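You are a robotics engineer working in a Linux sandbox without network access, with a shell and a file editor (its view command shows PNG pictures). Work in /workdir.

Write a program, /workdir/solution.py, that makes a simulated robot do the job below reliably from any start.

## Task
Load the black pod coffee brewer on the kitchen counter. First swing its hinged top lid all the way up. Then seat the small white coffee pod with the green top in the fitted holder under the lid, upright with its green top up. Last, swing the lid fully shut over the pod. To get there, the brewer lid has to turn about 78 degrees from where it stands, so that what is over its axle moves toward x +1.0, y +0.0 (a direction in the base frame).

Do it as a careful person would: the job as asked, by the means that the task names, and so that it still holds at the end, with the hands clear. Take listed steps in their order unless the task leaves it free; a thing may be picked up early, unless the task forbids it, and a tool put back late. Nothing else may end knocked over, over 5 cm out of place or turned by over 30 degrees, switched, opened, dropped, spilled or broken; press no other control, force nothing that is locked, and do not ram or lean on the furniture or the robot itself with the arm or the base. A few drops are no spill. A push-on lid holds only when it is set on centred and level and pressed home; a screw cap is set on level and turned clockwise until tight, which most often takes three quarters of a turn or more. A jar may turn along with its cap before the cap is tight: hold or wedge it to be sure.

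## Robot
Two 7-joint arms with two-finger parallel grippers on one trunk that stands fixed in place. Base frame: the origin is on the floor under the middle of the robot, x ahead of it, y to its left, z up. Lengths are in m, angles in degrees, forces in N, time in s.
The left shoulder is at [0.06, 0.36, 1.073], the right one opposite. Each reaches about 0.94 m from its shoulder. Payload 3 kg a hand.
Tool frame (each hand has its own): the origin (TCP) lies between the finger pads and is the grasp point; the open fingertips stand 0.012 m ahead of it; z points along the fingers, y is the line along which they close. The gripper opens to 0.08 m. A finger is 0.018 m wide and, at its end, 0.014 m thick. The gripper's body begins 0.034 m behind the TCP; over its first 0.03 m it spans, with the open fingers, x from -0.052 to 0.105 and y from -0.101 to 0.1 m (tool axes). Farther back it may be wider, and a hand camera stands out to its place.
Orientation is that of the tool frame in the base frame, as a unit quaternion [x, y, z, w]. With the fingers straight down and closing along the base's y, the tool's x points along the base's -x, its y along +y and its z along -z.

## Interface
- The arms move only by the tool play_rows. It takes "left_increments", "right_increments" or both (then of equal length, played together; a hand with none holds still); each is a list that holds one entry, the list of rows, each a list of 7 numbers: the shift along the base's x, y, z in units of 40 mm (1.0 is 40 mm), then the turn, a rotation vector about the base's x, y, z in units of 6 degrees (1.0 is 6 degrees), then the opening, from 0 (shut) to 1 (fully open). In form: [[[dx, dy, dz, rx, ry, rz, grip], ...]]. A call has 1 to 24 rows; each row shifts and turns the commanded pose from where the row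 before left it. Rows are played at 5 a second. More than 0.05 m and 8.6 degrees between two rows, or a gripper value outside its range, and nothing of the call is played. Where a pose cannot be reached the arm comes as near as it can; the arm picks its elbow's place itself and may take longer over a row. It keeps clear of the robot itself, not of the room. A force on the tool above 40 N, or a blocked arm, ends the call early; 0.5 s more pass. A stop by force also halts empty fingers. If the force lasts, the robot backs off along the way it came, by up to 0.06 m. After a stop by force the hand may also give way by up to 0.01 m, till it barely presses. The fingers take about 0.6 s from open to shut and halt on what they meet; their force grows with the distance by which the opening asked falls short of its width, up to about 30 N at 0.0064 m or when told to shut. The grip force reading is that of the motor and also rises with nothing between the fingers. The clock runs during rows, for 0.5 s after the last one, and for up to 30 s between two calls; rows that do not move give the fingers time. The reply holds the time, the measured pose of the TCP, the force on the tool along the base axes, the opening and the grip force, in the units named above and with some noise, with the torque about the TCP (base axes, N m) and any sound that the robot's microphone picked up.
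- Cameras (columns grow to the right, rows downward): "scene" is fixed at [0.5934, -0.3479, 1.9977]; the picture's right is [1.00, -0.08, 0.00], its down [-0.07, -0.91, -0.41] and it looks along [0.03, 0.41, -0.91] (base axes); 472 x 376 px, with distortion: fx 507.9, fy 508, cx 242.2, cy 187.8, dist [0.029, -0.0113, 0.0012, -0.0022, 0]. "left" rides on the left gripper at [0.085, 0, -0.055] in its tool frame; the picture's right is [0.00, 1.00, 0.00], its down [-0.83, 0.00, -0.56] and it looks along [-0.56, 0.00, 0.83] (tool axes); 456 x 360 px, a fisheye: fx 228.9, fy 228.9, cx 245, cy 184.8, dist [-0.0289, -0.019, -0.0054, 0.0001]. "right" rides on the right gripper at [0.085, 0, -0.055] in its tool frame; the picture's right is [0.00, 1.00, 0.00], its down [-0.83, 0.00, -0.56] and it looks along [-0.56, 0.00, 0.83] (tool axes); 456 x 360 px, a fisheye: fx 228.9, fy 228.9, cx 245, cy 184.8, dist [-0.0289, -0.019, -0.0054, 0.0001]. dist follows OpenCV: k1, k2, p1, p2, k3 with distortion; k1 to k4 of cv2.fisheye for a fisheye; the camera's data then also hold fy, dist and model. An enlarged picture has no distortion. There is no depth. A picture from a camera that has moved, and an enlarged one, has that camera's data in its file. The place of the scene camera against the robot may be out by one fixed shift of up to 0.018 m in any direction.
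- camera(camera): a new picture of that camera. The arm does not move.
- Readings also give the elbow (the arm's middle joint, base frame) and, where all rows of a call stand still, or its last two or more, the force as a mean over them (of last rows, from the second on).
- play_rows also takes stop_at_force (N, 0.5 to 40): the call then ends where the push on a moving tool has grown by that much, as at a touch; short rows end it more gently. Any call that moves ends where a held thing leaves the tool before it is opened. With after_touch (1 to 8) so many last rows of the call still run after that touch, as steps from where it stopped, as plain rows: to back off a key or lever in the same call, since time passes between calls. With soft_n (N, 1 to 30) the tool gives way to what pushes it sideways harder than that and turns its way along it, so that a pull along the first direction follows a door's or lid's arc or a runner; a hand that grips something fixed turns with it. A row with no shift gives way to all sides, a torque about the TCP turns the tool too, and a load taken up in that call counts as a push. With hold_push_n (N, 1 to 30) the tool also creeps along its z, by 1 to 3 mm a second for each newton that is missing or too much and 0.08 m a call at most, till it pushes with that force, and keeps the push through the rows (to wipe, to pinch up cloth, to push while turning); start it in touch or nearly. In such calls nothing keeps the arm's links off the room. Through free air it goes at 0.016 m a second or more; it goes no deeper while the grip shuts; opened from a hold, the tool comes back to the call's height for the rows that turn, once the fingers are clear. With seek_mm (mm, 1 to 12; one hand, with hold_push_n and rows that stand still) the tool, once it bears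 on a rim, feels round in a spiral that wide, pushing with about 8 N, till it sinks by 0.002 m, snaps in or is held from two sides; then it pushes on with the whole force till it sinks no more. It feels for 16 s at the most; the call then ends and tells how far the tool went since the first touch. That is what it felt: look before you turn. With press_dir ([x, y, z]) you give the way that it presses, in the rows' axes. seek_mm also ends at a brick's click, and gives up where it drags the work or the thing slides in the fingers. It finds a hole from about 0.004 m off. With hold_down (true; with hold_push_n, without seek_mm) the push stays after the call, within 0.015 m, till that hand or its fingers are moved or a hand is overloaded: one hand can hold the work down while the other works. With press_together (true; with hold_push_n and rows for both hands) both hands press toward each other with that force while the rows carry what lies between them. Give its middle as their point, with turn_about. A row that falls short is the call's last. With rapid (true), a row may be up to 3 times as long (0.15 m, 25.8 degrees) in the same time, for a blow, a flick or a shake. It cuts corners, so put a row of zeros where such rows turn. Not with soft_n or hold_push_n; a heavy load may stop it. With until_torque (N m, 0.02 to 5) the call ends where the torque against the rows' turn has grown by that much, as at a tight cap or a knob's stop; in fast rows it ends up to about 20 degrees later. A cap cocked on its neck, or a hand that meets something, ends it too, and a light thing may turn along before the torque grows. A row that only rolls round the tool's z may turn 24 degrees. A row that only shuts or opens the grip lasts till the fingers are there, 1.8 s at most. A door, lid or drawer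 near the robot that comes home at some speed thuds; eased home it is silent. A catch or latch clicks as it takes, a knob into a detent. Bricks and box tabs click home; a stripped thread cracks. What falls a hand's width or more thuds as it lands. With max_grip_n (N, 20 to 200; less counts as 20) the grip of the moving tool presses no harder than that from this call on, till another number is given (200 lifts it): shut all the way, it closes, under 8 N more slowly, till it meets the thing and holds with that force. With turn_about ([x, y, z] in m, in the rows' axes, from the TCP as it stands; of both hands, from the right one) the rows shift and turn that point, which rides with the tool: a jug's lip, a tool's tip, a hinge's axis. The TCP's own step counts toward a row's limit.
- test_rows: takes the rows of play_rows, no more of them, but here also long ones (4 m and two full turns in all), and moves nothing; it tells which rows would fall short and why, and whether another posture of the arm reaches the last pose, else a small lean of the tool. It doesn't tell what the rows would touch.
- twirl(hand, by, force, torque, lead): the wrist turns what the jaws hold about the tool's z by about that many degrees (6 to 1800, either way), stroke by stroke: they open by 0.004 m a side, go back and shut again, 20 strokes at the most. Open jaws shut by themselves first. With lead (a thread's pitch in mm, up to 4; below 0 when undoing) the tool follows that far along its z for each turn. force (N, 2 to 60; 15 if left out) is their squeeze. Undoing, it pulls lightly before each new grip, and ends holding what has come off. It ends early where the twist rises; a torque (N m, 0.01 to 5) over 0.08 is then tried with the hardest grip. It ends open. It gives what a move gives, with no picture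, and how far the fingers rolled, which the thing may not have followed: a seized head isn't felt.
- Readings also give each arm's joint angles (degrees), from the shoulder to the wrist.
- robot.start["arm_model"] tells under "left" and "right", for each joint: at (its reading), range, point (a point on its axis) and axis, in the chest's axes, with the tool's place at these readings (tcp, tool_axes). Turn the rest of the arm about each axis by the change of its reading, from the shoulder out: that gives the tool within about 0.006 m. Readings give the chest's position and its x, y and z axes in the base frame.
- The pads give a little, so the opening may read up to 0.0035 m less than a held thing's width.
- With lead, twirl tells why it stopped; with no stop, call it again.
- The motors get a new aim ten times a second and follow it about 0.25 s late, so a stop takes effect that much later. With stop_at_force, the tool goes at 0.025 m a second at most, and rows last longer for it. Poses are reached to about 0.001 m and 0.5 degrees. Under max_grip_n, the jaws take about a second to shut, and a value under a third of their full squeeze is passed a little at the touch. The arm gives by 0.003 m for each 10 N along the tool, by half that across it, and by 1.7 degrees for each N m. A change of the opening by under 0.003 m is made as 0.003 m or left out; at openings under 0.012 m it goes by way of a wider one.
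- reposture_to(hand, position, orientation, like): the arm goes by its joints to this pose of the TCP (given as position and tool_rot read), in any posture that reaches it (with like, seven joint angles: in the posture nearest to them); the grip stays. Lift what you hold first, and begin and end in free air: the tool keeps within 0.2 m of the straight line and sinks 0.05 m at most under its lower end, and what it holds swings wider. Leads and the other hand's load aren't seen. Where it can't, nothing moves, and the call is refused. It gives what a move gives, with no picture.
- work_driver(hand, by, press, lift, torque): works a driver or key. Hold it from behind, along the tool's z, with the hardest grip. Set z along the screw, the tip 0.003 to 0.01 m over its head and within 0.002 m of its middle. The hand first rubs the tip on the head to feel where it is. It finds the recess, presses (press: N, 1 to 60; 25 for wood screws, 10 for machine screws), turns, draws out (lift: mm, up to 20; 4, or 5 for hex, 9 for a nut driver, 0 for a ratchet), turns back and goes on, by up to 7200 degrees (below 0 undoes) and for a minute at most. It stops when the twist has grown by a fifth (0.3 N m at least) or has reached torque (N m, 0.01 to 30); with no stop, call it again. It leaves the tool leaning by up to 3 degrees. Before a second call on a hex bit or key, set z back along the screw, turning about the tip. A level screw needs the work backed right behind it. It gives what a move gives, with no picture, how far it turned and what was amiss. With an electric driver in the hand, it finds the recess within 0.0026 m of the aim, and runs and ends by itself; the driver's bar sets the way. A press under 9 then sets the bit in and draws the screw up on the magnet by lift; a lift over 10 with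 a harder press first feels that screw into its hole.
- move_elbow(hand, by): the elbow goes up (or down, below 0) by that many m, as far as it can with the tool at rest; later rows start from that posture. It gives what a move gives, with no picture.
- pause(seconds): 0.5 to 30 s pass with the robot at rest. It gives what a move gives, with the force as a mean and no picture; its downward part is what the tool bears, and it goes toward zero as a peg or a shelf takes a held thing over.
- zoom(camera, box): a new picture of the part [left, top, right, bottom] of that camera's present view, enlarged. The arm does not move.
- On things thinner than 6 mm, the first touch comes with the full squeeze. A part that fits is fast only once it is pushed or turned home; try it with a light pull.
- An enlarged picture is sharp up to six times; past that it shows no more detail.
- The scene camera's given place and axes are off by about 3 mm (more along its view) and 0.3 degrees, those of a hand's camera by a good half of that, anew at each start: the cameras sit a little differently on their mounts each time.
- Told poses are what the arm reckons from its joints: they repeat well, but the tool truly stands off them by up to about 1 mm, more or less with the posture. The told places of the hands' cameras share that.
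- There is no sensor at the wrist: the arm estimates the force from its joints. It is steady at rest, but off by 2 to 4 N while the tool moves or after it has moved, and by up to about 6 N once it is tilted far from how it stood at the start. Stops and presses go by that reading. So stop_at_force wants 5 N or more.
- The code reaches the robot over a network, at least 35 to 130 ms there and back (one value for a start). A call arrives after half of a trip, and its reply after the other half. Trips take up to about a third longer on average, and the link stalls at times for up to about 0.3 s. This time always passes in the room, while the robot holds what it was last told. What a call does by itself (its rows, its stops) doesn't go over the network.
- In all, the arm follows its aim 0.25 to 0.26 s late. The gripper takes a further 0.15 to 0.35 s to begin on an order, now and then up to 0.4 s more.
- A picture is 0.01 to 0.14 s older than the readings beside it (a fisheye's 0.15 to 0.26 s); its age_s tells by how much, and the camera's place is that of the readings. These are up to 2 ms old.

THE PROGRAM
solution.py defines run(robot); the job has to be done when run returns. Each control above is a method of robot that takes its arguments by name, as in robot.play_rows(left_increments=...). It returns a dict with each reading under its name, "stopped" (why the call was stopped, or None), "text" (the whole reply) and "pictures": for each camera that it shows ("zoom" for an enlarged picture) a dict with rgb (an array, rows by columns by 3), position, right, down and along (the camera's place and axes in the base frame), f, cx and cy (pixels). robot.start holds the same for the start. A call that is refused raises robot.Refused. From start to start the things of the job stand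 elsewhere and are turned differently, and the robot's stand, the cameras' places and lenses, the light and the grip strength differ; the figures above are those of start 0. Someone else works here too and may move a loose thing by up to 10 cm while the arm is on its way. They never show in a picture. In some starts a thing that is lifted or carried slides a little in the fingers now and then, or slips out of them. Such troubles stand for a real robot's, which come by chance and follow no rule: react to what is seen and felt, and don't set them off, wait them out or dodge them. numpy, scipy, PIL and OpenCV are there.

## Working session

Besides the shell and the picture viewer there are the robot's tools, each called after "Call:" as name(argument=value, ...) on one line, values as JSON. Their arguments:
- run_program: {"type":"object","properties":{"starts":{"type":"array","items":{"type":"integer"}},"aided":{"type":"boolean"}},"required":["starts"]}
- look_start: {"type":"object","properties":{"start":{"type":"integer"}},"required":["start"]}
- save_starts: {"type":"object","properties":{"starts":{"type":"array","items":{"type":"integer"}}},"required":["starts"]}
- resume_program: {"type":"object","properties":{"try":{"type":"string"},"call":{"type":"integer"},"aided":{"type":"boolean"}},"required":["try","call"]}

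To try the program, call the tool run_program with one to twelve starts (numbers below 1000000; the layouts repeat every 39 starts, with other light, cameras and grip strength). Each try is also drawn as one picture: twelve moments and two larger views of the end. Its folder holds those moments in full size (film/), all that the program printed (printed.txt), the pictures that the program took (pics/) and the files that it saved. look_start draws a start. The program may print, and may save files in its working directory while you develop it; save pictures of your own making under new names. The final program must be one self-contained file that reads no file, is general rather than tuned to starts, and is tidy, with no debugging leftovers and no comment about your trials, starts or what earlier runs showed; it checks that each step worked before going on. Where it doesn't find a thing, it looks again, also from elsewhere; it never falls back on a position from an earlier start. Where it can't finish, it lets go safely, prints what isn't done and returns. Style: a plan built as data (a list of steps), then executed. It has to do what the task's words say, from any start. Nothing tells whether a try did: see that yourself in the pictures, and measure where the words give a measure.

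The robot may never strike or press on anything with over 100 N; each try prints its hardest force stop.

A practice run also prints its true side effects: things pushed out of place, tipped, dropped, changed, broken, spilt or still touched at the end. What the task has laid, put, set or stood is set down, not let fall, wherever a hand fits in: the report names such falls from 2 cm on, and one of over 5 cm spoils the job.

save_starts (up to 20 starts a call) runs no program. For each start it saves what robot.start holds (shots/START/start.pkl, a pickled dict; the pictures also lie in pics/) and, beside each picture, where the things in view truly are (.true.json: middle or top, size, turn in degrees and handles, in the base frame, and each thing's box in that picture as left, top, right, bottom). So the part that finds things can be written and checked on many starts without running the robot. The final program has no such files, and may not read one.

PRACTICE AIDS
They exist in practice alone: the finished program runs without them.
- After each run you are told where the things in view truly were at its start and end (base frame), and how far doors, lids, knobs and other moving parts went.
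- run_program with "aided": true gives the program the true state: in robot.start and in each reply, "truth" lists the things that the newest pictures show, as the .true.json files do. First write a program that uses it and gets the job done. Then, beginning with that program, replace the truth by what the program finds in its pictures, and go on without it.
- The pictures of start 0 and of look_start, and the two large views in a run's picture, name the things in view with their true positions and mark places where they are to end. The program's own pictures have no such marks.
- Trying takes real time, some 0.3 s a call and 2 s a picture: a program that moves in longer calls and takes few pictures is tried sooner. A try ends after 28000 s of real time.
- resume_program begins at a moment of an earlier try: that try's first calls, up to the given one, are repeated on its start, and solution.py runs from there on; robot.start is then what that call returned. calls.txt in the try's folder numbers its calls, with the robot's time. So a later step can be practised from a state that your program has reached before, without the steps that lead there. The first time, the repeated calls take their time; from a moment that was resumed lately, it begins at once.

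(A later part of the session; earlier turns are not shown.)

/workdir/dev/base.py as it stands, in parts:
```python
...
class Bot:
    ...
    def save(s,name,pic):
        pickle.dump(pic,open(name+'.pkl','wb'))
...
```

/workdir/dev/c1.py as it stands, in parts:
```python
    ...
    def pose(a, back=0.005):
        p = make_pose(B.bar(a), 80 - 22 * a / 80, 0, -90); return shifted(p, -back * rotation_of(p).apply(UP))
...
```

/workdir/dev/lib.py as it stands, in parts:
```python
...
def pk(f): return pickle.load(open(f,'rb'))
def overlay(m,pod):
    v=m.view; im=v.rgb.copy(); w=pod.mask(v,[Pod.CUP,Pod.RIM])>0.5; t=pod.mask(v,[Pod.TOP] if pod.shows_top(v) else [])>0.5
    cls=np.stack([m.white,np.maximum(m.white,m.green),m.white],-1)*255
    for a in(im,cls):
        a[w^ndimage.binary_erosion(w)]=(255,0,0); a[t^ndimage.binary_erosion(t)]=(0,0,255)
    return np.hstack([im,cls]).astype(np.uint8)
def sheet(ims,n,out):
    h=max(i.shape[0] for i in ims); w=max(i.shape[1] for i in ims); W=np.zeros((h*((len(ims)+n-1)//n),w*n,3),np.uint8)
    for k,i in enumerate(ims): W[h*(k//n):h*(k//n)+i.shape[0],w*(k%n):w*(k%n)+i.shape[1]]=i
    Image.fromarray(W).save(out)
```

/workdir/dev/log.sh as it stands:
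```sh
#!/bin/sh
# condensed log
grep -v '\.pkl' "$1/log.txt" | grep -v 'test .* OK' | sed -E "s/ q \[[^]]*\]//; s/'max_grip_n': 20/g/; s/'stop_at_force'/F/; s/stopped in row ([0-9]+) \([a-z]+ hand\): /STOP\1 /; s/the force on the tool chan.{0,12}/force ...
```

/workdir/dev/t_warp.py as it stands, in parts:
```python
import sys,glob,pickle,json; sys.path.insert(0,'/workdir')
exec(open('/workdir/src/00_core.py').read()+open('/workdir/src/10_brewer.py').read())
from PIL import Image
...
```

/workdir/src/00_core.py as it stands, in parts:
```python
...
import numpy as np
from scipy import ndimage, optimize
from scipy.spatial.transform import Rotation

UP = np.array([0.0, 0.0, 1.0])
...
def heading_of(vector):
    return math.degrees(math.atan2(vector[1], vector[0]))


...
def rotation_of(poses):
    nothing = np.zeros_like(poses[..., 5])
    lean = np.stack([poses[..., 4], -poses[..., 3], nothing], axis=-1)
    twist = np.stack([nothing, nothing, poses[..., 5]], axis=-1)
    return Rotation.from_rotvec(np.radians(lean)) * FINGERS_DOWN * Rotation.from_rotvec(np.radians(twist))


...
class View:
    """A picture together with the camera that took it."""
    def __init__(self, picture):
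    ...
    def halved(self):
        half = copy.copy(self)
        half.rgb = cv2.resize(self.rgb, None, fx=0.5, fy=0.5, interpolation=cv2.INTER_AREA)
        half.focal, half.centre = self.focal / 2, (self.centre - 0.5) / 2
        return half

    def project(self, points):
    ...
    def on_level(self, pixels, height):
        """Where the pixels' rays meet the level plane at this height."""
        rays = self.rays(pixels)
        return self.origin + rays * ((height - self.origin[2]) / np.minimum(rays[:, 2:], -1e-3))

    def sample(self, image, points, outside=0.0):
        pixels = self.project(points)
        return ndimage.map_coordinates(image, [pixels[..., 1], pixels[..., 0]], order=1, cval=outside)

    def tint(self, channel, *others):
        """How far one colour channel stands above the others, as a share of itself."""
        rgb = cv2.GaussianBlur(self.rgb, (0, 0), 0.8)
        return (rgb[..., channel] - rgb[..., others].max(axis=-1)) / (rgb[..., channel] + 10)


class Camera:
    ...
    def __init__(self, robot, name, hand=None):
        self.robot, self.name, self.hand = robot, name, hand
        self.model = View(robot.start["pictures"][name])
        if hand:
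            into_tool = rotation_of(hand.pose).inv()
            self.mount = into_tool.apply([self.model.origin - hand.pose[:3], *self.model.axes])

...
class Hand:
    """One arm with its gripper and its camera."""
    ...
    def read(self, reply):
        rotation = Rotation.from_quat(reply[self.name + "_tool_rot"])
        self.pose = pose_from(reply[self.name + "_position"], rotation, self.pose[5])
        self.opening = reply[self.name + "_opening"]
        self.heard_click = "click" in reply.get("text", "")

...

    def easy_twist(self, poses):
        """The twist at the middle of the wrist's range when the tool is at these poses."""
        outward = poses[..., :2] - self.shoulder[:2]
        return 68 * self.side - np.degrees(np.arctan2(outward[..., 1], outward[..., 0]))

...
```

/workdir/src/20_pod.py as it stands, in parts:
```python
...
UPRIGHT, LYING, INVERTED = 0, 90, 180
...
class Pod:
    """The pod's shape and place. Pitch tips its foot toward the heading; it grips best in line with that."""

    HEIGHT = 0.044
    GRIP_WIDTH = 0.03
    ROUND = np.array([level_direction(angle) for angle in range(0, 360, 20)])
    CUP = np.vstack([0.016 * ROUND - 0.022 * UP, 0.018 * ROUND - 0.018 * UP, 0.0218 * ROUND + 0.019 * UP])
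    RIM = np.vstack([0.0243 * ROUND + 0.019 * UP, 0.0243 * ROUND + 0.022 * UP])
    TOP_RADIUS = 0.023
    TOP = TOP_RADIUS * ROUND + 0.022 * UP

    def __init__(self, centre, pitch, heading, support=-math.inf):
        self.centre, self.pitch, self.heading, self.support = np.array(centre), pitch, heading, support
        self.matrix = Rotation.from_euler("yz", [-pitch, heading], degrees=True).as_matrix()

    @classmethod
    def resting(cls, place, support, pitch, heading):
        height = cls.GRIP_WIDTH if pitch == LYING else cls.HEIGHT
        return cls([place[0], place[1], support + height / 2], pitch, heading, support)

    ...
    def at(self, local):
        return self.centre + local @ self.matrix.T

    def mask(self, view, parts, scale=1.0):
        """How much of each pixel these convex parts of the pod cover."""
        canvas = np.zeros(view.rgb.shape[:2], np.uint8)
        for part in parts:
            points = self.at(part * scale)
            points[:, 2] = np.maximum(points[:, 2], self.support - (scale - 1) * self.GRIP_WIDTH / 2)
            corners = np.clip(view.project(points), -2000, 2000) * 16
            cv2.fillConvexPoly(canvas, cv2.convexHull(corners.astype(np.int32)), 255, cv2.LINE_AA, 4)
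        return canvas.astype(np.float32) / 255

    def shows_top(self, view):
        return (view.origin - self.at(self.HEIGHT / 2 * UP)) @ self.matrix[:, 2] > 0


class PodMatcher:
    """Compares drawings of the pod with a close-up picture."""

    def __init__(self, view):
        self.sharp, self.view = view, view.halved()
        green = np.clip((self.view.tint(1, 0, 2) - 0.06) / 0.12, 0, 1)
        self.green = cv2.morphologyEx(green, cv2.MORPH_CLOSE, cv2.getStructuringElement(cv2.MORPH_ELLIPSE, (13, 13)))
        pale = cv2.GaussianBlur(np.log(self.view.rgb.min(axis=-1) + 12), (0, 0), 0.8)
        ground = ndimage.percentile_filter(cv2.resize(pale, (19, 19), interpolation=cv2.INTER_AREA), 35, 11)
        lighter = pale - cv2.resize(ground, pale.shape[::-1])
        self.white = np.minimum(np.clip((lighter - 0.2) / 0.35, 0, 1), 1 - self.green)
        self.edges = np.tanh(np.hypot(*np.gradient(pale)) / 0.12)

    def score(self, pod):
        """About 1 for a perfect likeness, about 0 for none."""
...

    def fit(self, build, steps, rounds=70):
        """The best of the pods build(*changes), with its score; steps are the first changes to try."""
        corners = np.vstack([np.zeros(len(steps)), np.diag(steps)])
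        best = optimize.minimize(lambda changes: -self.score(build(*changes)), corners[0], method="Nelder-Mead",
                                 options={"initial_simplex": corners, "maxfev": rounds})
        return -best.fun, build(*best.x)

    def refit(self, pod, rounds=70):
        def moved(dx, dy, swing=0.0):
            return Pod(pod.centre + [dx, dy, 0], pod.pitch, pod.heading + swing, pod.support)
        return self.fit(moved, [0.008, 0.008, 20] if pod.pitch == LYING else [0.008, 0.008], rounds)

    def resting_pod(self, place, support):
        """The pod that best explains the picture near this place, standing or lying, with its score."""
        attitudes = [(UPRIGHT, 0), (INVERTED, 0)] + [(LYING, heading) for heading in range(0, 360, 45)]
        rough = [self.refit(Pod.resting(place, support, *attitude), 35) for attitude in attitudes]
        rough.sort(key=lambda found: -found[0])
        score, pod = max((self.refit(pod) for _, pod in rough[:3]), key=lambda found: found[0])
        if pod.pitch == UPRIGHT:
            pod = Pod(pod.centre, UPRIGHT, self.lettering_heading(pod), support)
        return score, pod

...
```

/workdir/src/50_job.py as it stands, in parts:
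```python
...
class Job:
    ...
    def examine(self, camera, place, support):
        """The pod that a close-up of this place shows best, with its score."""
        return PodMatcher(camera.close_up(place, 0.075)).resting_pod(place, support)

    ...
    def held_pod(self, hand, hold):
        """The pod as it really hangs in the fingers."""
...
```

```bash
cd /workdir && grep '^#' runs/013_start9/log.txt | cut -c1-220; cat > /tmp/t1.py <<'E'
exec(open('/workdir/dev/lib.py').read())
ims=[]
for f in sorted(glob.glob('/workdir/runs/013_start9/*examine.pkl')):
    p=pk(f); t=p['truth']['pod']; m=PodMatcher(View(p))
    sc,q=m.resting_pod(np.array(t['centre']),0.91)
    print(f[-32:],round(sc,2),q.pitch,round(q.heading),(q.centre-t['centre'])*1000,t['tilt'],t['centre']); ims.append(overlay(m,q))
sheet(ims,3,'/tmp/o.png')
E
python3 /tmp/t1.py
```

```text
# face_handle: 0.0 lid (-0.0, [0.895, -0.12, 1.172]) pod ([0.834, 0.279, 0.932], 0, 70.0) lamp [ 0.7786 -0.1202  1.1235] head -0.7
# face_handle: 80.0 lid (79.5, [0.895, -0.12, 1.172]) pod ([0.834, 0.279, 0.932], 0, 70.0) lamp [ 0.7786 -0.1202  1.1205] head -0.7
# examine: left 0.94 pitch 0 h 69 at [0.835 0.281 0.932] err [1.1 2.3 0.5] tilt 0 yaw 70.0
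# plan_transfer: 4.0 l spot pick t20 h57 tw-57 place t20 h-45 tw45 pitch0
# examine: left 0.89 pitch 0 h 70 at [0.832 0.279 0.932] err [-2.1 -0.2  0.5] tilt 0 yaw 70.0
# follow_brewer: [ 0.8977 -0.1213  0.9105]
# examine: left 0.93 pitch 90 h -25 at [0.799 0.226 0.925] err [0.1 2.7 0.5] tilt 90 yaw 153.0
# plan_transfer: 3.2 l spot pick t5 h-25 tw25 place t5 h30 tw-30 pitch90
# examine: left 0.88 pitch 90 h 335 at [0.799 0.225 0.925] err [-0.2  1.8  0.5] tilt 90 yaw 153.0
# follow_brewer: [ 0.8975 -0.1215  0.9105]
# examine: left 0.92 pitch 90 h -25 at [0.799 0.226 0.925] err [-0.1  2.3  0.5] tilt 90 yaw 63.0
# plan_transfer: 3.2 l spot pick t5 h-25 tw25 place t5 h30 tw-30 pitch90
# examine: left 0.88 pitch 90 h -25 at [0.798 0.225 0.925] err [-1.2  1.5  0.5] tilt 90 yaw 63.0
# examine: left 0.54 pitch 180 h 0 at [0.74  0.135 0.932] err [-13.1  13.1   7.5] tilt 90 yaw -49.0
# examine: left 0.65 pitch 90 h 303 at [0.864 0.691 0.925] err [1.114e+02 5.692e+02 5.000e-01] tilt 90 yaw -49.0
# examine: left 0.78 pitch 90 h -65 at [1.083 0.723 0.925] err [3.302e+02 6.010e+02 5.000e-01] tilt 90 yaw -49.0
# follow_brewer: [ 0.8972 -0.1225  0.9105]
# examine: left 0.91 pitch 90 h 30 at [0.752 0.123 0.925] err [-1.3  1.3  0.5] tilt 90 yaw -49.0
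# plan_transfer: 0.7 r SEAT pick t50 h30 tw-210 place t40 h-1 tw1 pitch0
# examine: right 0.97 pitch 90 h 30 at [0.752 0.121 0.925] err [-0.8 -0.7  0.5] tilt 90 yaw -49.0
# follow_brewer: [ 0.8979 -0.1218  0.9105]
# held_pod: pitch -8 h -0 at [ 0.822 -0.122  1.199] err [ 5.5  0.3 -0.8] tilt 0 yaw 180.0
# put_in_holder: lid (79.5, [0.895, -0.12, 1.172]) pod ([0.838, -0.115, 1.132], 0, 179.0)
# follow_brewer: [ 0.8975 -0.1215  0.9105]
# face_handle: 80.0 lid (79.5, [0.895, -0.12, 1.172]) pod ([0.838, -0.115, 1.132], 0, 179.0) lamp [ 0.7815 -0.1201  1.1205] head -0.7
# face_handle: 0.0 lid (-0.0, [0.896, -0.12, 1.172]) pod ([0.839, -0.115, 1.132], 0, 179.0) lamp [ 0.7815 -0.1201  1.1205] head -0.7
tart9/p029_left_zoom_examine.pkl 0.94 0 70 [1.739 2.372 0.   ] 0 [0.834, 0.279, 0.932]
tart9/p034_left_zoom_examine.pkl 0.88 0 70 [-1.878  0.095  0.   ] 0 [0.834, 0.279, 0.932]
tart9/p055_left_zoom_examine.pkl 0.93 90 335 [0.679 2.587 0.   ] 90 [0.799, 0.223, 0.925]
tart9/p060_left_zoom_examine.pkl 0.87 90 335 [0.144 1.5   0.   ] 90 [0.799, 0.223, 0.925]
tart9/p079_left_zoom_examine.pkl 0.92 90 -25 [0.295 2.201 0.   ] 90 [0.799, 0.224, 0.925]
tart9/p084_left_zoom_examine.pkl 0.87 90 -25 [-0.514  0.72   0.   ] 90 [0.799, 0.224, 0.925]
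tart9/p103_left_zoom_examine.pkl 0.91 90 31 [-0.739  0.91   0.   ] 90 [0.753, 0.122, 0.925]
tart9/p104_left_zoom_examine.pkl 0.0 0 90 [0. 0. 7.] 90 [0.753, 0.122, 0.925]
tart9/p105_left_zoom_examine.pkl 0.0 0 90 [0. 0. 7.] 90 [0.753, 0.122, 0.925]
tart9/p114_left_zoom_examine.pkl 0.91 90 391 [-0.882  1.047  0.   ] 90 [0.753, 0.122, 0.925]
art9/p120_right_zoom_examine.pkl 0.97 90 30 [-0.765 -0.735  0.   ] 90 [0.753, 0.122, 0.925]
```

View /tmp/o.png

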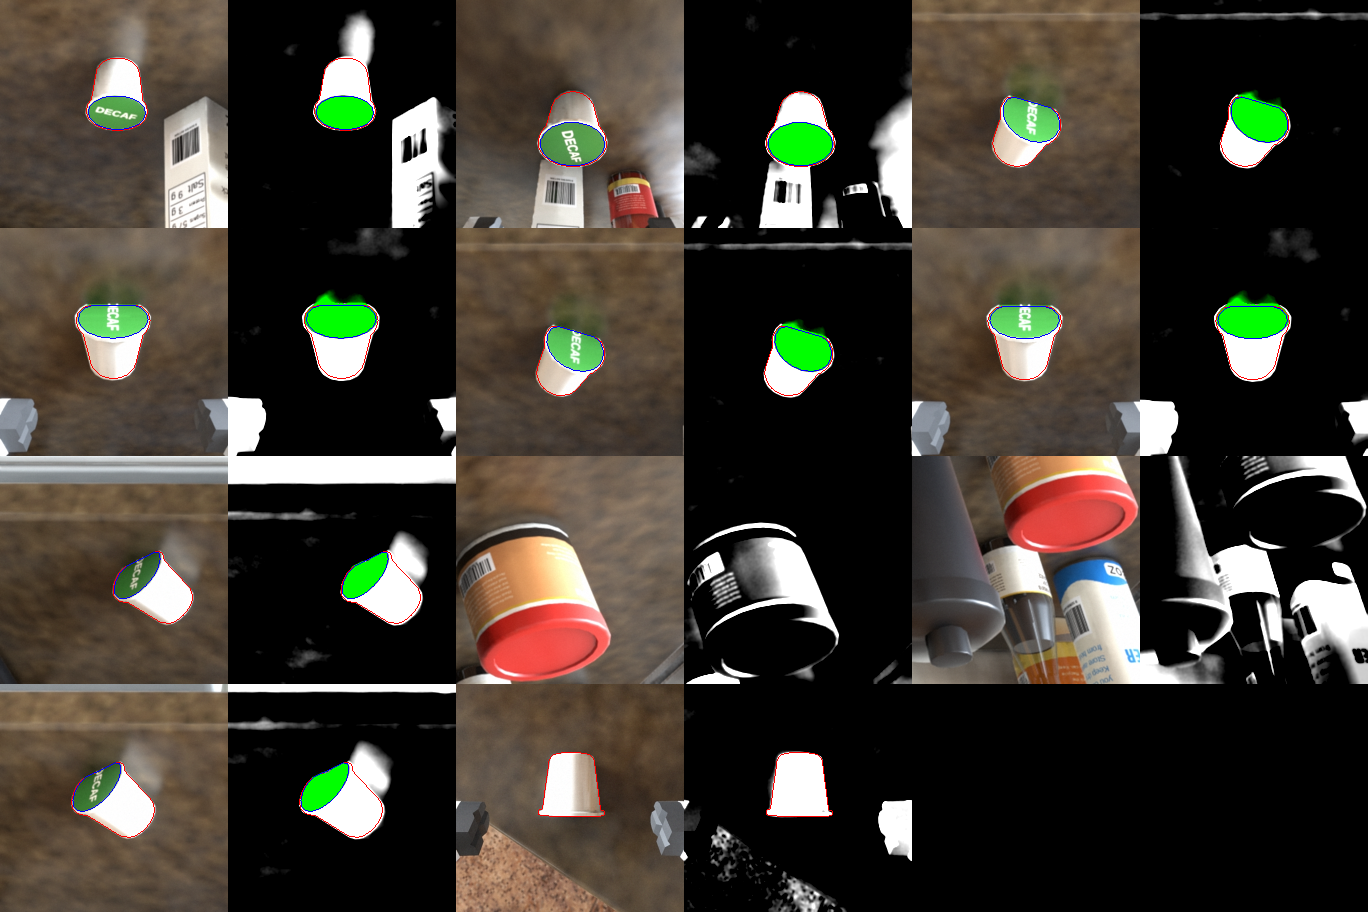

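```bash
cd /workdir && cat > /tmp/t2.py <<'E'
exec(open('/workdir/dev/lib.py').read())
ims=[]
for f in sorted(glob.glob('/workdir/runs/013_start*/*held_pod.pkl')):
    p=pk(f); t=p['truth']['pod']; v=View(p); m=PodMatcher(v)
    q=Pod(t['centre'],0,0); r=p['readings']; h='left' if 'left_zoom' in f else 'right'
    print(f[-40:],t,r[h+'_position'],r[h+'_tool_rot'],v.origin,m.score(q))
    ims.append(cv2.resize(overlay(m,q),None,fx=2,fy=2,interpolation=cv2.INTER_NEAREST)); ims.append(v.rgb.astype(np.uint8))
W=np.vstack([np.hstack(ims[i:i+2]) for i in range(0,len(ims),2)]); Image.fromarray(W).save('/tmp/o.png')
E
python3 /tmp/t2.py
```

```text
/013_start0/p051_right_zoom_held_pod.pkl {'name': 'decaf coffee pod', 'centre': [0.723, -0.119, 1.2], 'size': [0.03, 0.03, 0.044], 'yaw': -92.0, 'tilt': 1, 'foot_top_z': [1.178, 1.222]} [0.7152, -0.1193, 1.2244] [0.009, 0.94, -0.001, 0.341] [ 0.615 -0.117  1.212] 0.7732126712799072
013_start16/p044_right_zoom_held_pod.pkl {'name': 'decaf coffee pod', 'centre': [0.764, -0.121, 1.196], 'size': [0.03, 0.03, 0.044], 'yaw': -1.0, 'tilt': 1, 'foot_top_z': [1.174, 1.219]} [0.7641, -0.1209, 1.2259] [0.006, 0.953, -0.006, 0.301] [ 0.663 -0.12   1.222] 0.715645968914032
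/013_start9/p131_right_zoom_held_pod.pkl {'name': 'decaf coffee pod', 'centre': [0.817, -0.122, 1.2], 'size': [0.03, 0.03, 0.044], 'yaw': 180.0, 'tilt': 0, 'foot_top_z': [1.178, 1.222]} [0.8073, -0.1215, 1.2264] [0.004, 0.94, -0.001, 0.341] [ 0.707 -0.121  1.214] 0.7991489171981812
```

View /tmp/o.png

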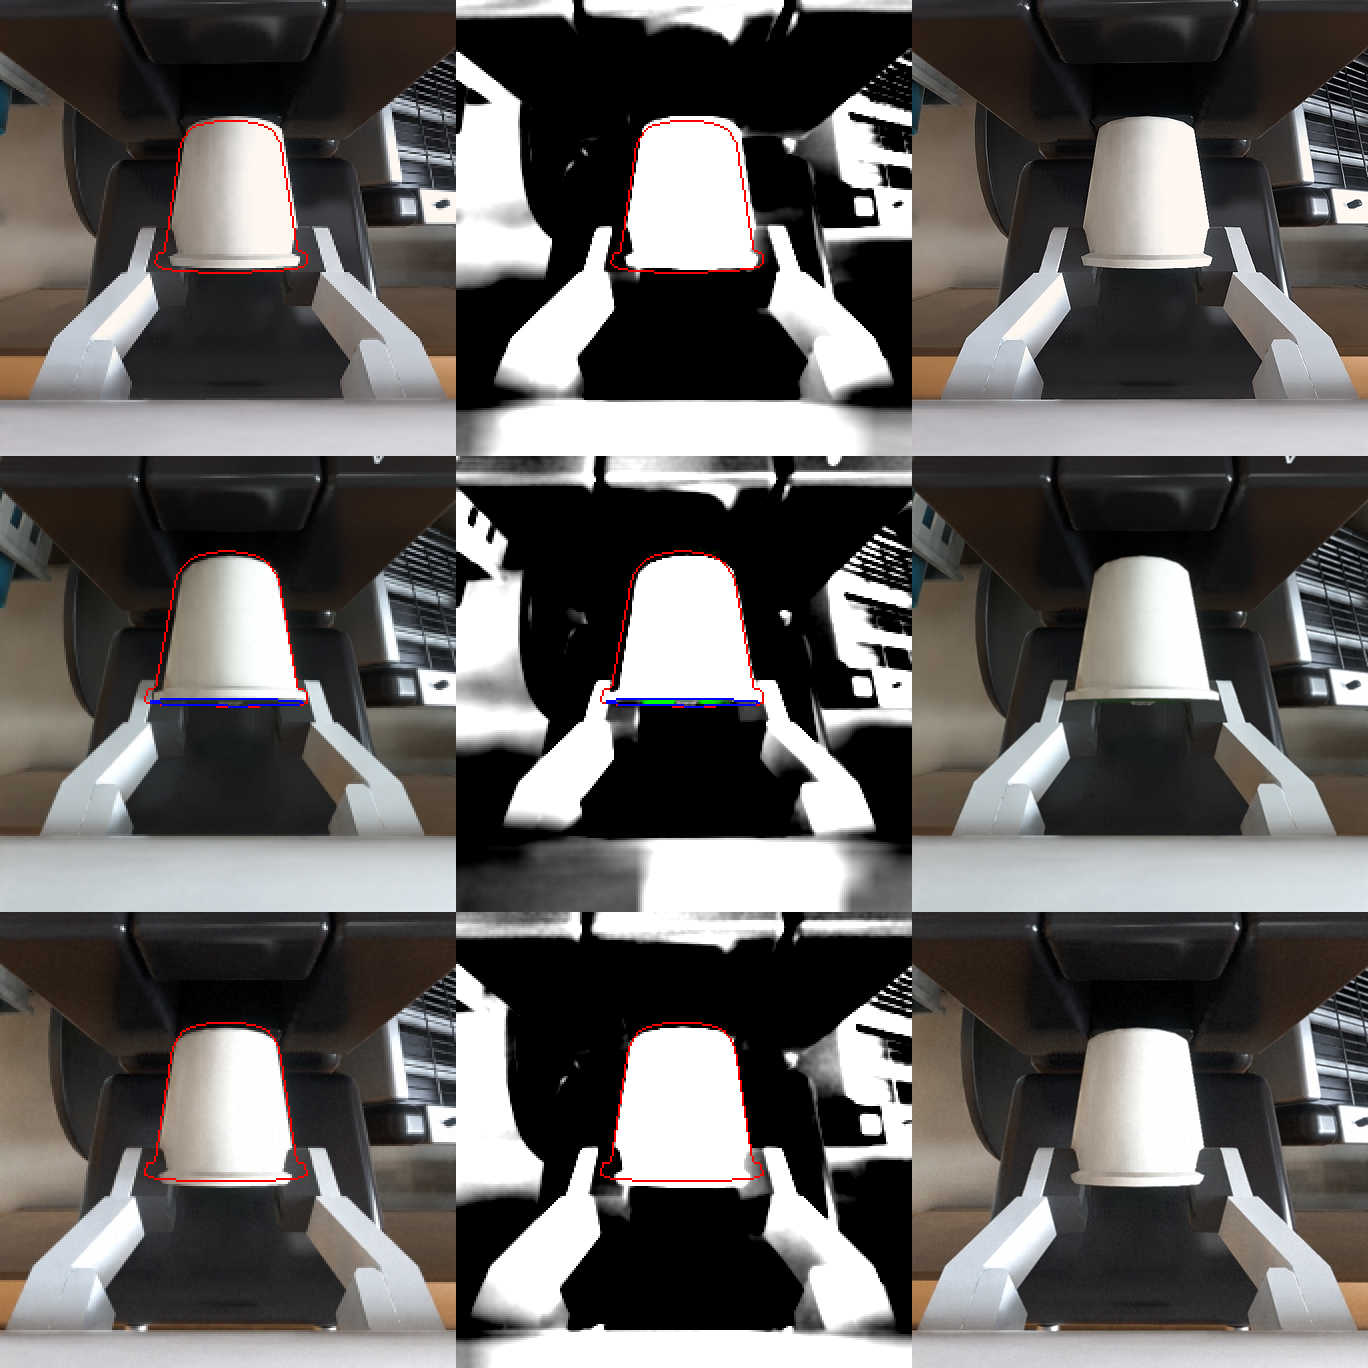

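```bash
cd /workdir && cat > /tmp/t3.py <<'E'
exec(open('/workdir/dev/lib.py').read())
for f in sorted(glob.glob('/workdir/runs/013_start*/*held_pod.pkl')):
    p=pk(f); t=p['truth']['pod']; v=View(p); c=np.array(t['centre'])
    g=v.rgb.min(-1); out=[]
    for z in np.arange(-0.026,0.027,0.004):
        ys=np.arange(-0.03,0.03,0.0001); pts=c+np.column_stack([0*ys,ys,0*ys+z]); s=v.sample(g,pts)
        mid=len(ys)//2; th=(s[mid-50:mid+50].min()+40)/2
        if s[mid]<90: out.append('-'); continue
        b=s>th; l=mid-np.argmin(b[mid::-1]); r=mid+np.argmin(b[mid:]); hw=(ys[r]-ys[l])/2; d=c[0]-v.origin[0]
        out.append(f'{z*1000:.0f}:{1000*d*math.sin(math.atan(hw/d)):.1f}({500*(ys[r]+ys[l]):.1f})')
    print(*out)
    zs=np.arange(-0.04,0.04,0.0001)
    for r,rng in((0.017,(-0.04,0)),(0.0235,(0,0.04))):
        zs=np.arange(*rng,0.0001); s=v.sample(g,c+np.column_stack([0*zs-r,0*zs,zs])); i=np.flatnonzero(s>100); print('  ends',zs[i[0]],zs[i[-1]],end='')
    print()
E
python3 /tmp/t3.py
```

```text
-26:16.1(1.2) -22:17.9(1.4) -18:18.3(1.4) -14:18.7(1.3) -10:19.2(1.2) -6:19.6(1.3) -2:20.0(1.2) 2:20.4(1.1) 6:20.8(1.1) 10:20.8(1.5) 14:20.0(1.3) 18:18.3(1.9) 22:20.9(1.3) -
  ends -0.02319999999999952 -9.999999999885795e-05  ends 0.0 0.0213
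-26:13.4(1.1) -22:16.1(1.5) -18:16.5(1.6) -14:17.5(1.0) -10:17.9(1.0) -6:18.2(1.1) -2:18.8(1.1) 2:19.2(1.1) 6:19.6(1.1) 10:20.0(1.1) 14:20.4(1.2) 18:21.2(1.9) - -
  ends -0.01969999999999942 -9.999999999885795e-05  ends 0.0 0.0218
-26:7.3(0.1) -22:16.0(0.6) -18:17.4(0.1) -14:17.9(0.1) -10:18.2(0.1) -6:18.1(0.7) -2:19.2(-0.0) 2:19.6(-0.0) 6:20.1(-0.0) 10:20.4(-0.0) 14:20.1(0.7) 18:18.6(0.0) 22:20.1(-0.0) -
  ends -0.019999999999999428 -9.999999999885795e-05  ends 0.0 0.0234
```

```bash
cd /workdir && cp -r src /tmp/src_v1 && python3 - <<'E'
import re
p='src/00_core.py'; s=open(p).read()
s=s.replace("from scipy import ndimage, optimize\n","from scipy import ndimage, optimize, signal\n")
s=s.replace('''    def tint(self, channel, *others):''','''    def cover(self, shapes):
        """How much of each pixel these convex shapes cover; each is given by its corners."""
        canvas = np.zeros(self.rgb.shape[:2], np.uint8)
        for corners in shapes:
            pixels = np.clip(self.project(corners), -2000, 2000) * 16
            cv2.fillConvexPoly(canvas, cv2.convexHull(pixels.astype(np.int32)), 255, cv2.LINE_AA, 4)
        return canvas.astype(np.float32) / 255

    def tint(self, channel, *others):''')
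s=s.replace('''    def easy_twist(self, poses):''','''    def finger_shapes(self):
        """The corners of a box round each finger."""
        inner = self.opening / 2 - 0.0005
        corners = np.array(list(itertools.product([-0.01, 0.01], [inner, inner + 0.02], [-0.03, 0.014])))
        return [self.pose[:3] + rotation_of(self.pose).apply(corners * [1, side, 1]) for side in (-1, 1)]

    def easy_twist(self, poses):''')
open(p,'w').write(s)

p='src/20_pod.py'; s=open(p).read()
a=s.index('    def mask(self, view'); b=s.index('    def shows_top')
s=s[:a]+'''    def mask(self, view, parts, scale=1.0):
        """How much of each pixel these parts of the pod cover."""
        floor = [-math.inf, -math.inf, self.support - (scale - 1) * self.GRIP_WIDTH / 2]
        return view.cover([np.maximum(self.at(part * scale), floor) for part in parts])

'''+s[b:]
a=s.index('    def __init__(self, view):\n        self.sharp'); b=s.index('    def fit(self')
s=s[:a]+'''    def __init__(self, view, fingers=()):
        self.sharp, self.view = view, view.halved()
        self.visible = 1 - self.view.cover(fingers)
        green = np.clip((self.view.tint(1, 0, 2) - 0.06) / 0.12, 0, 1)
        green = cv2.morphologyEx(green, cv2.MORPH_CLOSE, cv2.getStructuringElement(cv2.MORPH_ELLIPSE, (13, 13)))
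        pale = cv2.GaussianBlur(np.log(self.view.rgb.min(axis=-1) + 12), (0, 0), 0.8)
        ground = ndimage.percentile_filter(cv2.resize(pale, (19, 19), interpolation=cv2.INTER_AREA), 35, 11)
        lighter = pale - cv2.resize(ground, pale.shape[::-1])
        white = np.minimum(np.clip((lighter - 0.2) / 0.35, 0, 1), 1 - green)
        edges = np.tanh(np.hypot(*np.gradient(pale)) / 0.12)
        self.features = np.array([white, green, 1 - green, edges])

    def weights(self, pod):
        """What each feature of each pixel counts for or against this pod."""
        whole = pod.mask(self.view, [Pod.CUP, Pod.RIM])
        halo = pod.mask(self.view, [Pod.CUP, Pod.RIM], 1.3) - whole
        top = pod.mask(self.view, [Pod.TOP] if pod.shows_top(self.view) else [])
        cup, top, halo, outline = np.array([whole - top, top, halo, whole * (1 - whole)]) * self.visible
        colours = np.array([cup - 0.5 * halo, top - cup - halo, -top]) / max(cup.sum() + top.sum(), 400)
        return np.array([*(0.65 * colours), 0.35 * outline / max(outline.sum(), 10)])

    def score(self, pod):
        """About 1 for a perfect likeness, about 0 for none."""
        return float(np.vdot(self.weights(pod), self.features))

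    def slid_to_best(self, pod):
        """The pod, moved along its support to where in the whole picture it fits best."""
        scores = signal.fftconvolve(self.features, self.weights(pod)[:, ::-1, ::-1], "same", (1, 2)).sum(axis=0)
        shift = np.unravel_index(scores.argmax(), scores.shape) - np.array(scores.shape) // 2
        centre = self.view.on_level(self.view.project(pod.centre) + shift[::-1], pod.centre[2])[0]
        return Pod(centre, pod.pitch, pod.heading, pod.support)

'''+s[b:]
s=s.replace('''    def refit(self, pod, rounds=70):''','''    def refit(self, pod):''')
s=s.replace("[0.008, 0.008, 20] if pod.pitch == LYING else [0.008, 0.008], rounds)","[0.004, 0.004, 15] if pod.pitch == LYING else [0.004, 0.004])")
a=s.index('        attitudes = '); b=s.index('        if pod.pitch == UPRIGHT:\n            pod = Pod(pod.centre, UPRIGHT')
s=s[:a]+'''        attitudes = [(UPRIGHT, 0), (INVERTED, 0)] + [(LYING, heading) for heading in range(0, 360, 30)]
        rough = [self.slid_to_best(Pod.resting(place, support, *attitude)) for attitude in attitudes]
        score, pod = max(map(self.refit, sorted(rough, key=self.score)[-4:]), key=lambda found: found[0])
'''+s[b:]
s=s.replace("CUP = np.vstack([0.016 * ROUND - 0.022 * UP, 0.018 * ROUND - 0.018 * UP, 0.0218 * ROUND + 0.019 * UP])","CUP = np.vstack([0.0168 * ROUND - 0.022 * UP, 0.0212 * ROUND + 0.019 * UP])")
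s=s.replace("RIM = np.vstack([0.0243 * ROUND + 0.019 * UP, 0.0243 * ROUND + 0.022 * UP])","RIM = np.vstack([0.0235 * ROUND + 0.019 * UP, 0.0235 * ROUND + 0.022 * UP])")
s=s.replace("TOP_RADIUS = 0.023","TOP_RADIUS = 0.0225")
open(p,'w').write(s)
p='dev/lib.py'; s=open(p).read()
s=s.replace("cls=np.stack([m.white,np.maximum(m.white,m.green),m.white],-1)*255","wh,gr=m.features[:2]; cls=np.stack([wh,np.maximum(wh,gr),wh],-1)*255; cls[m.visible<0.5]=(90,90,160)")
s+='''
def hand_of(p,name):
    h=Hand.__new__(Hand); h.name=name; h.pose=np.zeros(6); h.read(p['readings']); return h
'''
open(p,'w').write(s)
E
cat > dev/t_held.py <<'E'
exec(open('/workdir/dev/lib.py').read())
ims=[]
for f in sorted(sum([glob.glob(f'/workdir/runs/{a}_start*/*held_pod.pkl') for a in sys.argv[1:]],[])):
    p=pk(f); t=p['truth']['pod']; v=View(p); h=hand_of(p,'left' if 'left_zoom' in f else 'right'); m=PodMatcher(v,h.finger_shapes())
    heading=heading_of(h.pose[3:5]); pod=Pod(h.pose[:3]+[0.005,0,-0.025],0,heading)
    for _ in range(2):
        score, pod = m.fit(lambda dx, dy, dz, pitch: Pod(pod.centre + [dx, dy, dz], pod.pitch + pitch, heading),[0.005, 0.003, 0.005, 8], 150)
    print(f[14:30],f'tilt {np.hypot(*h.pose[3:5]):.0f} h {heading:.0f} rel',np.round((t['centre']-h.pose[:3])*1000),t['tilt'],f'| {score:.2f} pitch {pod.pitch:.1f}',np.round((pod.centre-t['centre'])*1000,1))
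    ims.append(overlay(m,pod))
sheet(ims,3,'/tmp/o.png')
E
python3 dev/t_held.py 013
cat > dev/t_exam.py <<'E'
exec(open('/workdir/dev/lib.py').read())
ims=[]
for f in sorted(sum([glob.glob(f'/workdir/runs/{a}*/*examine.pkl') for a in sys.argv[1:]],[])):
    p=pk(f); t=p['truth']['pod']; v=View(p); m=PodMatcher(v); place=v.on_level([np.array(v.rgb.shape[1::-1])/2],0.935)[0]
    t0=time.time(); sc,q=m.resting_pod(place,0.91)
    print(f[14:40],round(sc,2),q.pitch,round(q.heading),np.round((q.centre-t['centre'])*1000,1),t['tilt'],t['yaw'],f'{time.time()-t0:.1f}s'); ims.append(overlay(m,q))
sheet(ims,3,'/tmp/o2.png')
E
python3 dev/t_exam.py 013
```

```text
013_start0/p051_ tilt 40 h -1 rel [  8.   0. -24.] 1 | 0.99 pitch 0.2 [-1.2  1.3 -0.9]
013_start16/p044 tilt 35 h -2 rel [ -0.  -0. -30.] 1 | 0.97 pitch -3.2 [ 6.2  1.  -1.9]
013_start9/p131_ tilt 40 h -0 rel [ 10.  -1. -26.] 0 | 0.99 pitch 3.0 [-0.3  0.2  2.4]
013_start0/p036_left_zoom_ 0.92 0 142 [-5.6 -0.6  0. ] 0 -38.0 0.4s
013_start0/p041_right_zoom 0.56 90 1 [-88.7  85.5  -7. ] 0 -38.0 0.4s
013_start16/p029_left_zoom 0.88 0 56 [ 2.2 -2.   0. ] 0 56.0 0.4s
013_start16/p034_right_zoo 0.39 90 79 [-62.2 -56.4  -7. ] 0 56.0 0.4s
013_start9/p029_left_zoom_ 0.9 0 70 [2.2 2.7 0. ] 0 70.0 0.4s
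013_start9/p034_left_zoom_ 0.86 0 70 [-2.2 -0.4  0. ] 0 70.0 0.4s
013_start9/p055_left_zoom_ 0.89 90 334 [0.8 2.8 0. ] 90 153.0 0.4s
013_start9/p060_left_zoom_ 0.86 90 72 [  48.3 -141.2    0. ] 90 153.0 0.4s
013_start9/p079_left_zoom_ 0.89 90 335 [1.  2.5 0. ] 90 63.0 0.4s
013_start9/p084_left_zoom_ 0.85 90 334 [-0.5  0.9  0. ] 90 63.0 0.4s
013_start9/p103_left_zoom_ 0.89 90 30 [-0.6  0.7  0. ] 90 -49.0 0.4s
013_start9/p104_left_zoom_ 0.65 90 301 [115.9 572.2   0. ] 90 -49.0 0.4s
013_start9/p105_left_zoom_ 0.79 90 296 [333.5 603.3   0. ] 90 -49.0 0.4s
013_start9/p114_left_zoom_ 0.88 90 29 [-0.7  0.8  0. ] 90 -49.0 0.4s
013_start9/p120_right_zoom 0.97 90 30 [-0.8 -0.7  0. ] 90 -49.0 0.4s
```

View /tmp/o.png

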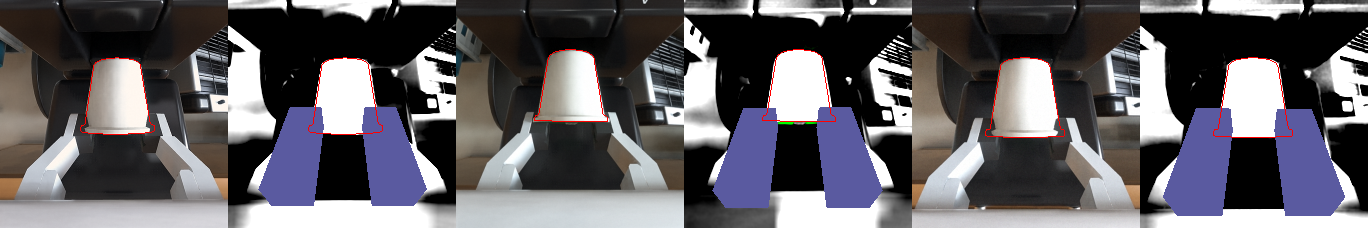

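View /tmp/o2.png

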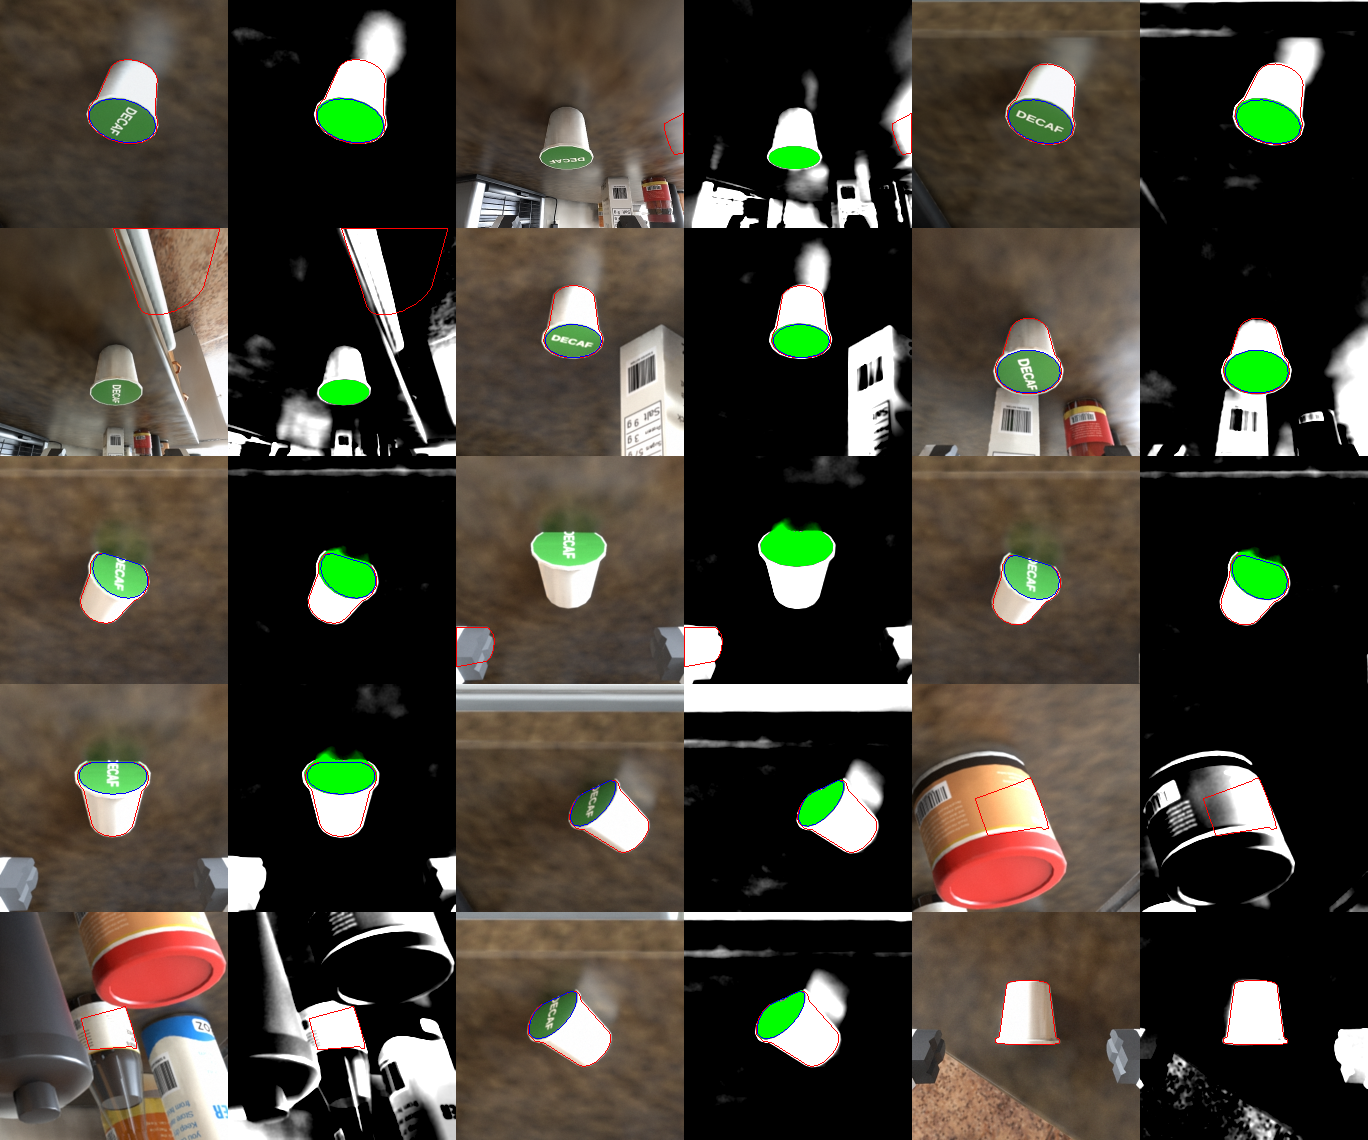

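```bash
cd /workdir && sh dev/log.sh runs/013_start16 | sed -n '26,50p' | cut -c1-230
```

```text
38 t 53.3 r 3 {g} [0.6845 0.1035 0.9575] F [1.8 1.1 -0.1] op 0.0296  lid (80.0 [0.845 -0.12 1.172]) pod ([0.684 0.104 0.932] 0 56.0)
39 t 55.1 r 6 {} [0.6842 0.1035 1.0172] F [2.1 1.7 -1.9] op 0.0296  lid (80.0 [0.845 -0.12 1.172]) pod ([0.684 0.105 0.992] 0 56.0)
41 t 58.6 r 14 {} [0.764 -0.121 1.2257] F [2.9 0.8 -1.8] op 0.0292  lid (80.0 [0.845 -0.12 1.172]) pod ([0.764 -0.121 1.196] 1 -1.0)
42 t 59.8 r 3 {g} [0.7641 -0.1209 1.2259] F [2.3 1.4 -1.4] op 0.0292  lid (80.0 [0.845 -0.12 1.172]) pod ([0.764 -0.121 1.196] 1 -1.0)
# follow_brewer: [ 0.8494 -0.1205  0.9105]
# held_pod: pitch -4 h -2 at [ 0.771 -0.12   1.194] err [ 7.2  1.2 -2.4] tilt 1 yaw -1.0
45 t 61.2 r 3 {} [0.78 -0.1204 1.2258] F [2.2 -0.1 -1.6] op 0.0292  lid (80.0 [0.845 -0.12 1.172]) pod ([0.782 -0.12 1.196] 3 -1.0)
46 t 65.7 r 21 {F: 6} [0.7804 -0.121 1.1762] F [3.5 -0.4 1.0] op 0.0292 STOP20 force9.9 [0.845 -0.12 1.172]) pod ([0.783 -0.121 1.147] 3 -1.0)
47 t 66.9 r 3 {g} [0.7804 -0.121 1.1762] F [3.4 -0.3 0.8] op 0.0292  lid (79.9 [0.845 -0.12 1.172]) pod ([0.783 -0.121 1.147] 3 -1.0)
48 t 67.8 r 2 {} [0.7803 -0.121 1.1773] F [3.1 0.0 -0.3] op 0.0292  lid (79.9 [0.845 -0.12 1.172]) pod ([0.783 -0.121 1.148] 3 -1.0)
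49 t 69.0 r 3 {g} [0.7804 -0.121 1.1773] F [2.9 0.3 -0.6] op 0.0323  lid (79.9 [0.845 -0.12 1.172]) pod ([0.796 -0.125 1.132] 0 -2.0)
50 t 70.4 r 3 {g} [0.7804 -0.121 1.1773] F [2.7 0.2 -0.7] op 0.0513  lid (79.9 [0.845 -0.12 1.172]) pod ([0.796 -0.125 1.132] 0 -2.0)
51 t 71.9 r 5 {} [0.7605 -0.1202 1.2269] F [3.6 0.6 -2.4] op 0.0513  lid (79.9 [0.845 -0.12 1.172]) pod ([0.796 -0.125 1.132] 0 -2.0)
# put_in_holder: lid (79.9 [0.845 -0.12 1.172]) pod ([0.796 -0.125 1.132] 0 -2.0)
53 t 73.2 r 3 {} [0.7392 -0.1188 1.2812] F [3.8 1.7 -0.8] op 0.0513  lid (79.9 [0.845 -0.12 1.172]) pod ([0.796 -0.125 1.132] 0 -2.0)
# follow_brewer: [ 0.8495 -0.1205  0.9105]
57 t 77.5 r 17 {} [0.7747 -0.12 1.3414] F [2.4 2.2 -2.2] op 0.0243  lid (79.9 [0.845 -0.12 1.172]) pod ([0.796 -0.125 1.132] 0 -2.0)
# face_handle: 80.0 lid (79.9 [0.845 -0.12 1.172]) pod ([0.796 -0.125 1.132] 0 -2.0) lamp [ 0.7335 -0.1188  1.1205] head -0.8
59 t 80.5 r 4 {F: 10} [0.8219 -0.1201 1.3134] F [-0.8 0.4 1.9] op 0.0241  lid (80.0 [0.845 -0.12 1.172]) pod ([0.796 -0.125 1.132] 0 -2.0)
60 t 82.1 r 3 {g} [0.8223 -0.1192 1.3106] F [-1.8 1.6 -1.4] op 0.0095  lid (80.0 [0.847 -0.119 1.172]) pod ([0.798 -0.125 1.132] 0 -2.0)
61 t 83.7 r 3 {g} [0.8228 -0.1201 1.3124] F [2.3 1.9 -1.4] op 0.0138  lid (80.0 [0.847 -0.119 1.172]) pod ([0.798 -0.125 1.132] 0 -2.0)
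62 t 88.4 r 20 {} [0.7079 -0.1183 1.1964] F [4.5 1.8 0.6] op 0.0136  lid (9.9 [0.847 -0.119 1.172]) pod ([0.798 -0.125 1.132] 0 -2.0)
63 t 92.7 r 16 {F: 15} [0.7052 -0.1185 1.1715] F [5.2 1.8 2.8] op 0.0146 STOP16 forceclick'] lid (-0.0 [0.847 -0.119 1.172]) pod ([0.798 -0.125 1.132] 0 -2.0)
64 t 93.7 r 2 {} [0.7055 -0.1187 1.1731] F [3.7 1.6 -1.8] op 0.0136  lid (-0.0 [0.847 -0.119 1.172]) pod ([0.798 -0.125 1.132] 0 -2.0)
65 t 95.2 r 3 {g} [0.7055 -0.1187 1.173] F [3.5 1.4 -1.9] op 0.0236  lid (-0.0 [0.847 -0.119 1.172]) pod ([0.798 -0.125 1.132] 0 -2.0)
```

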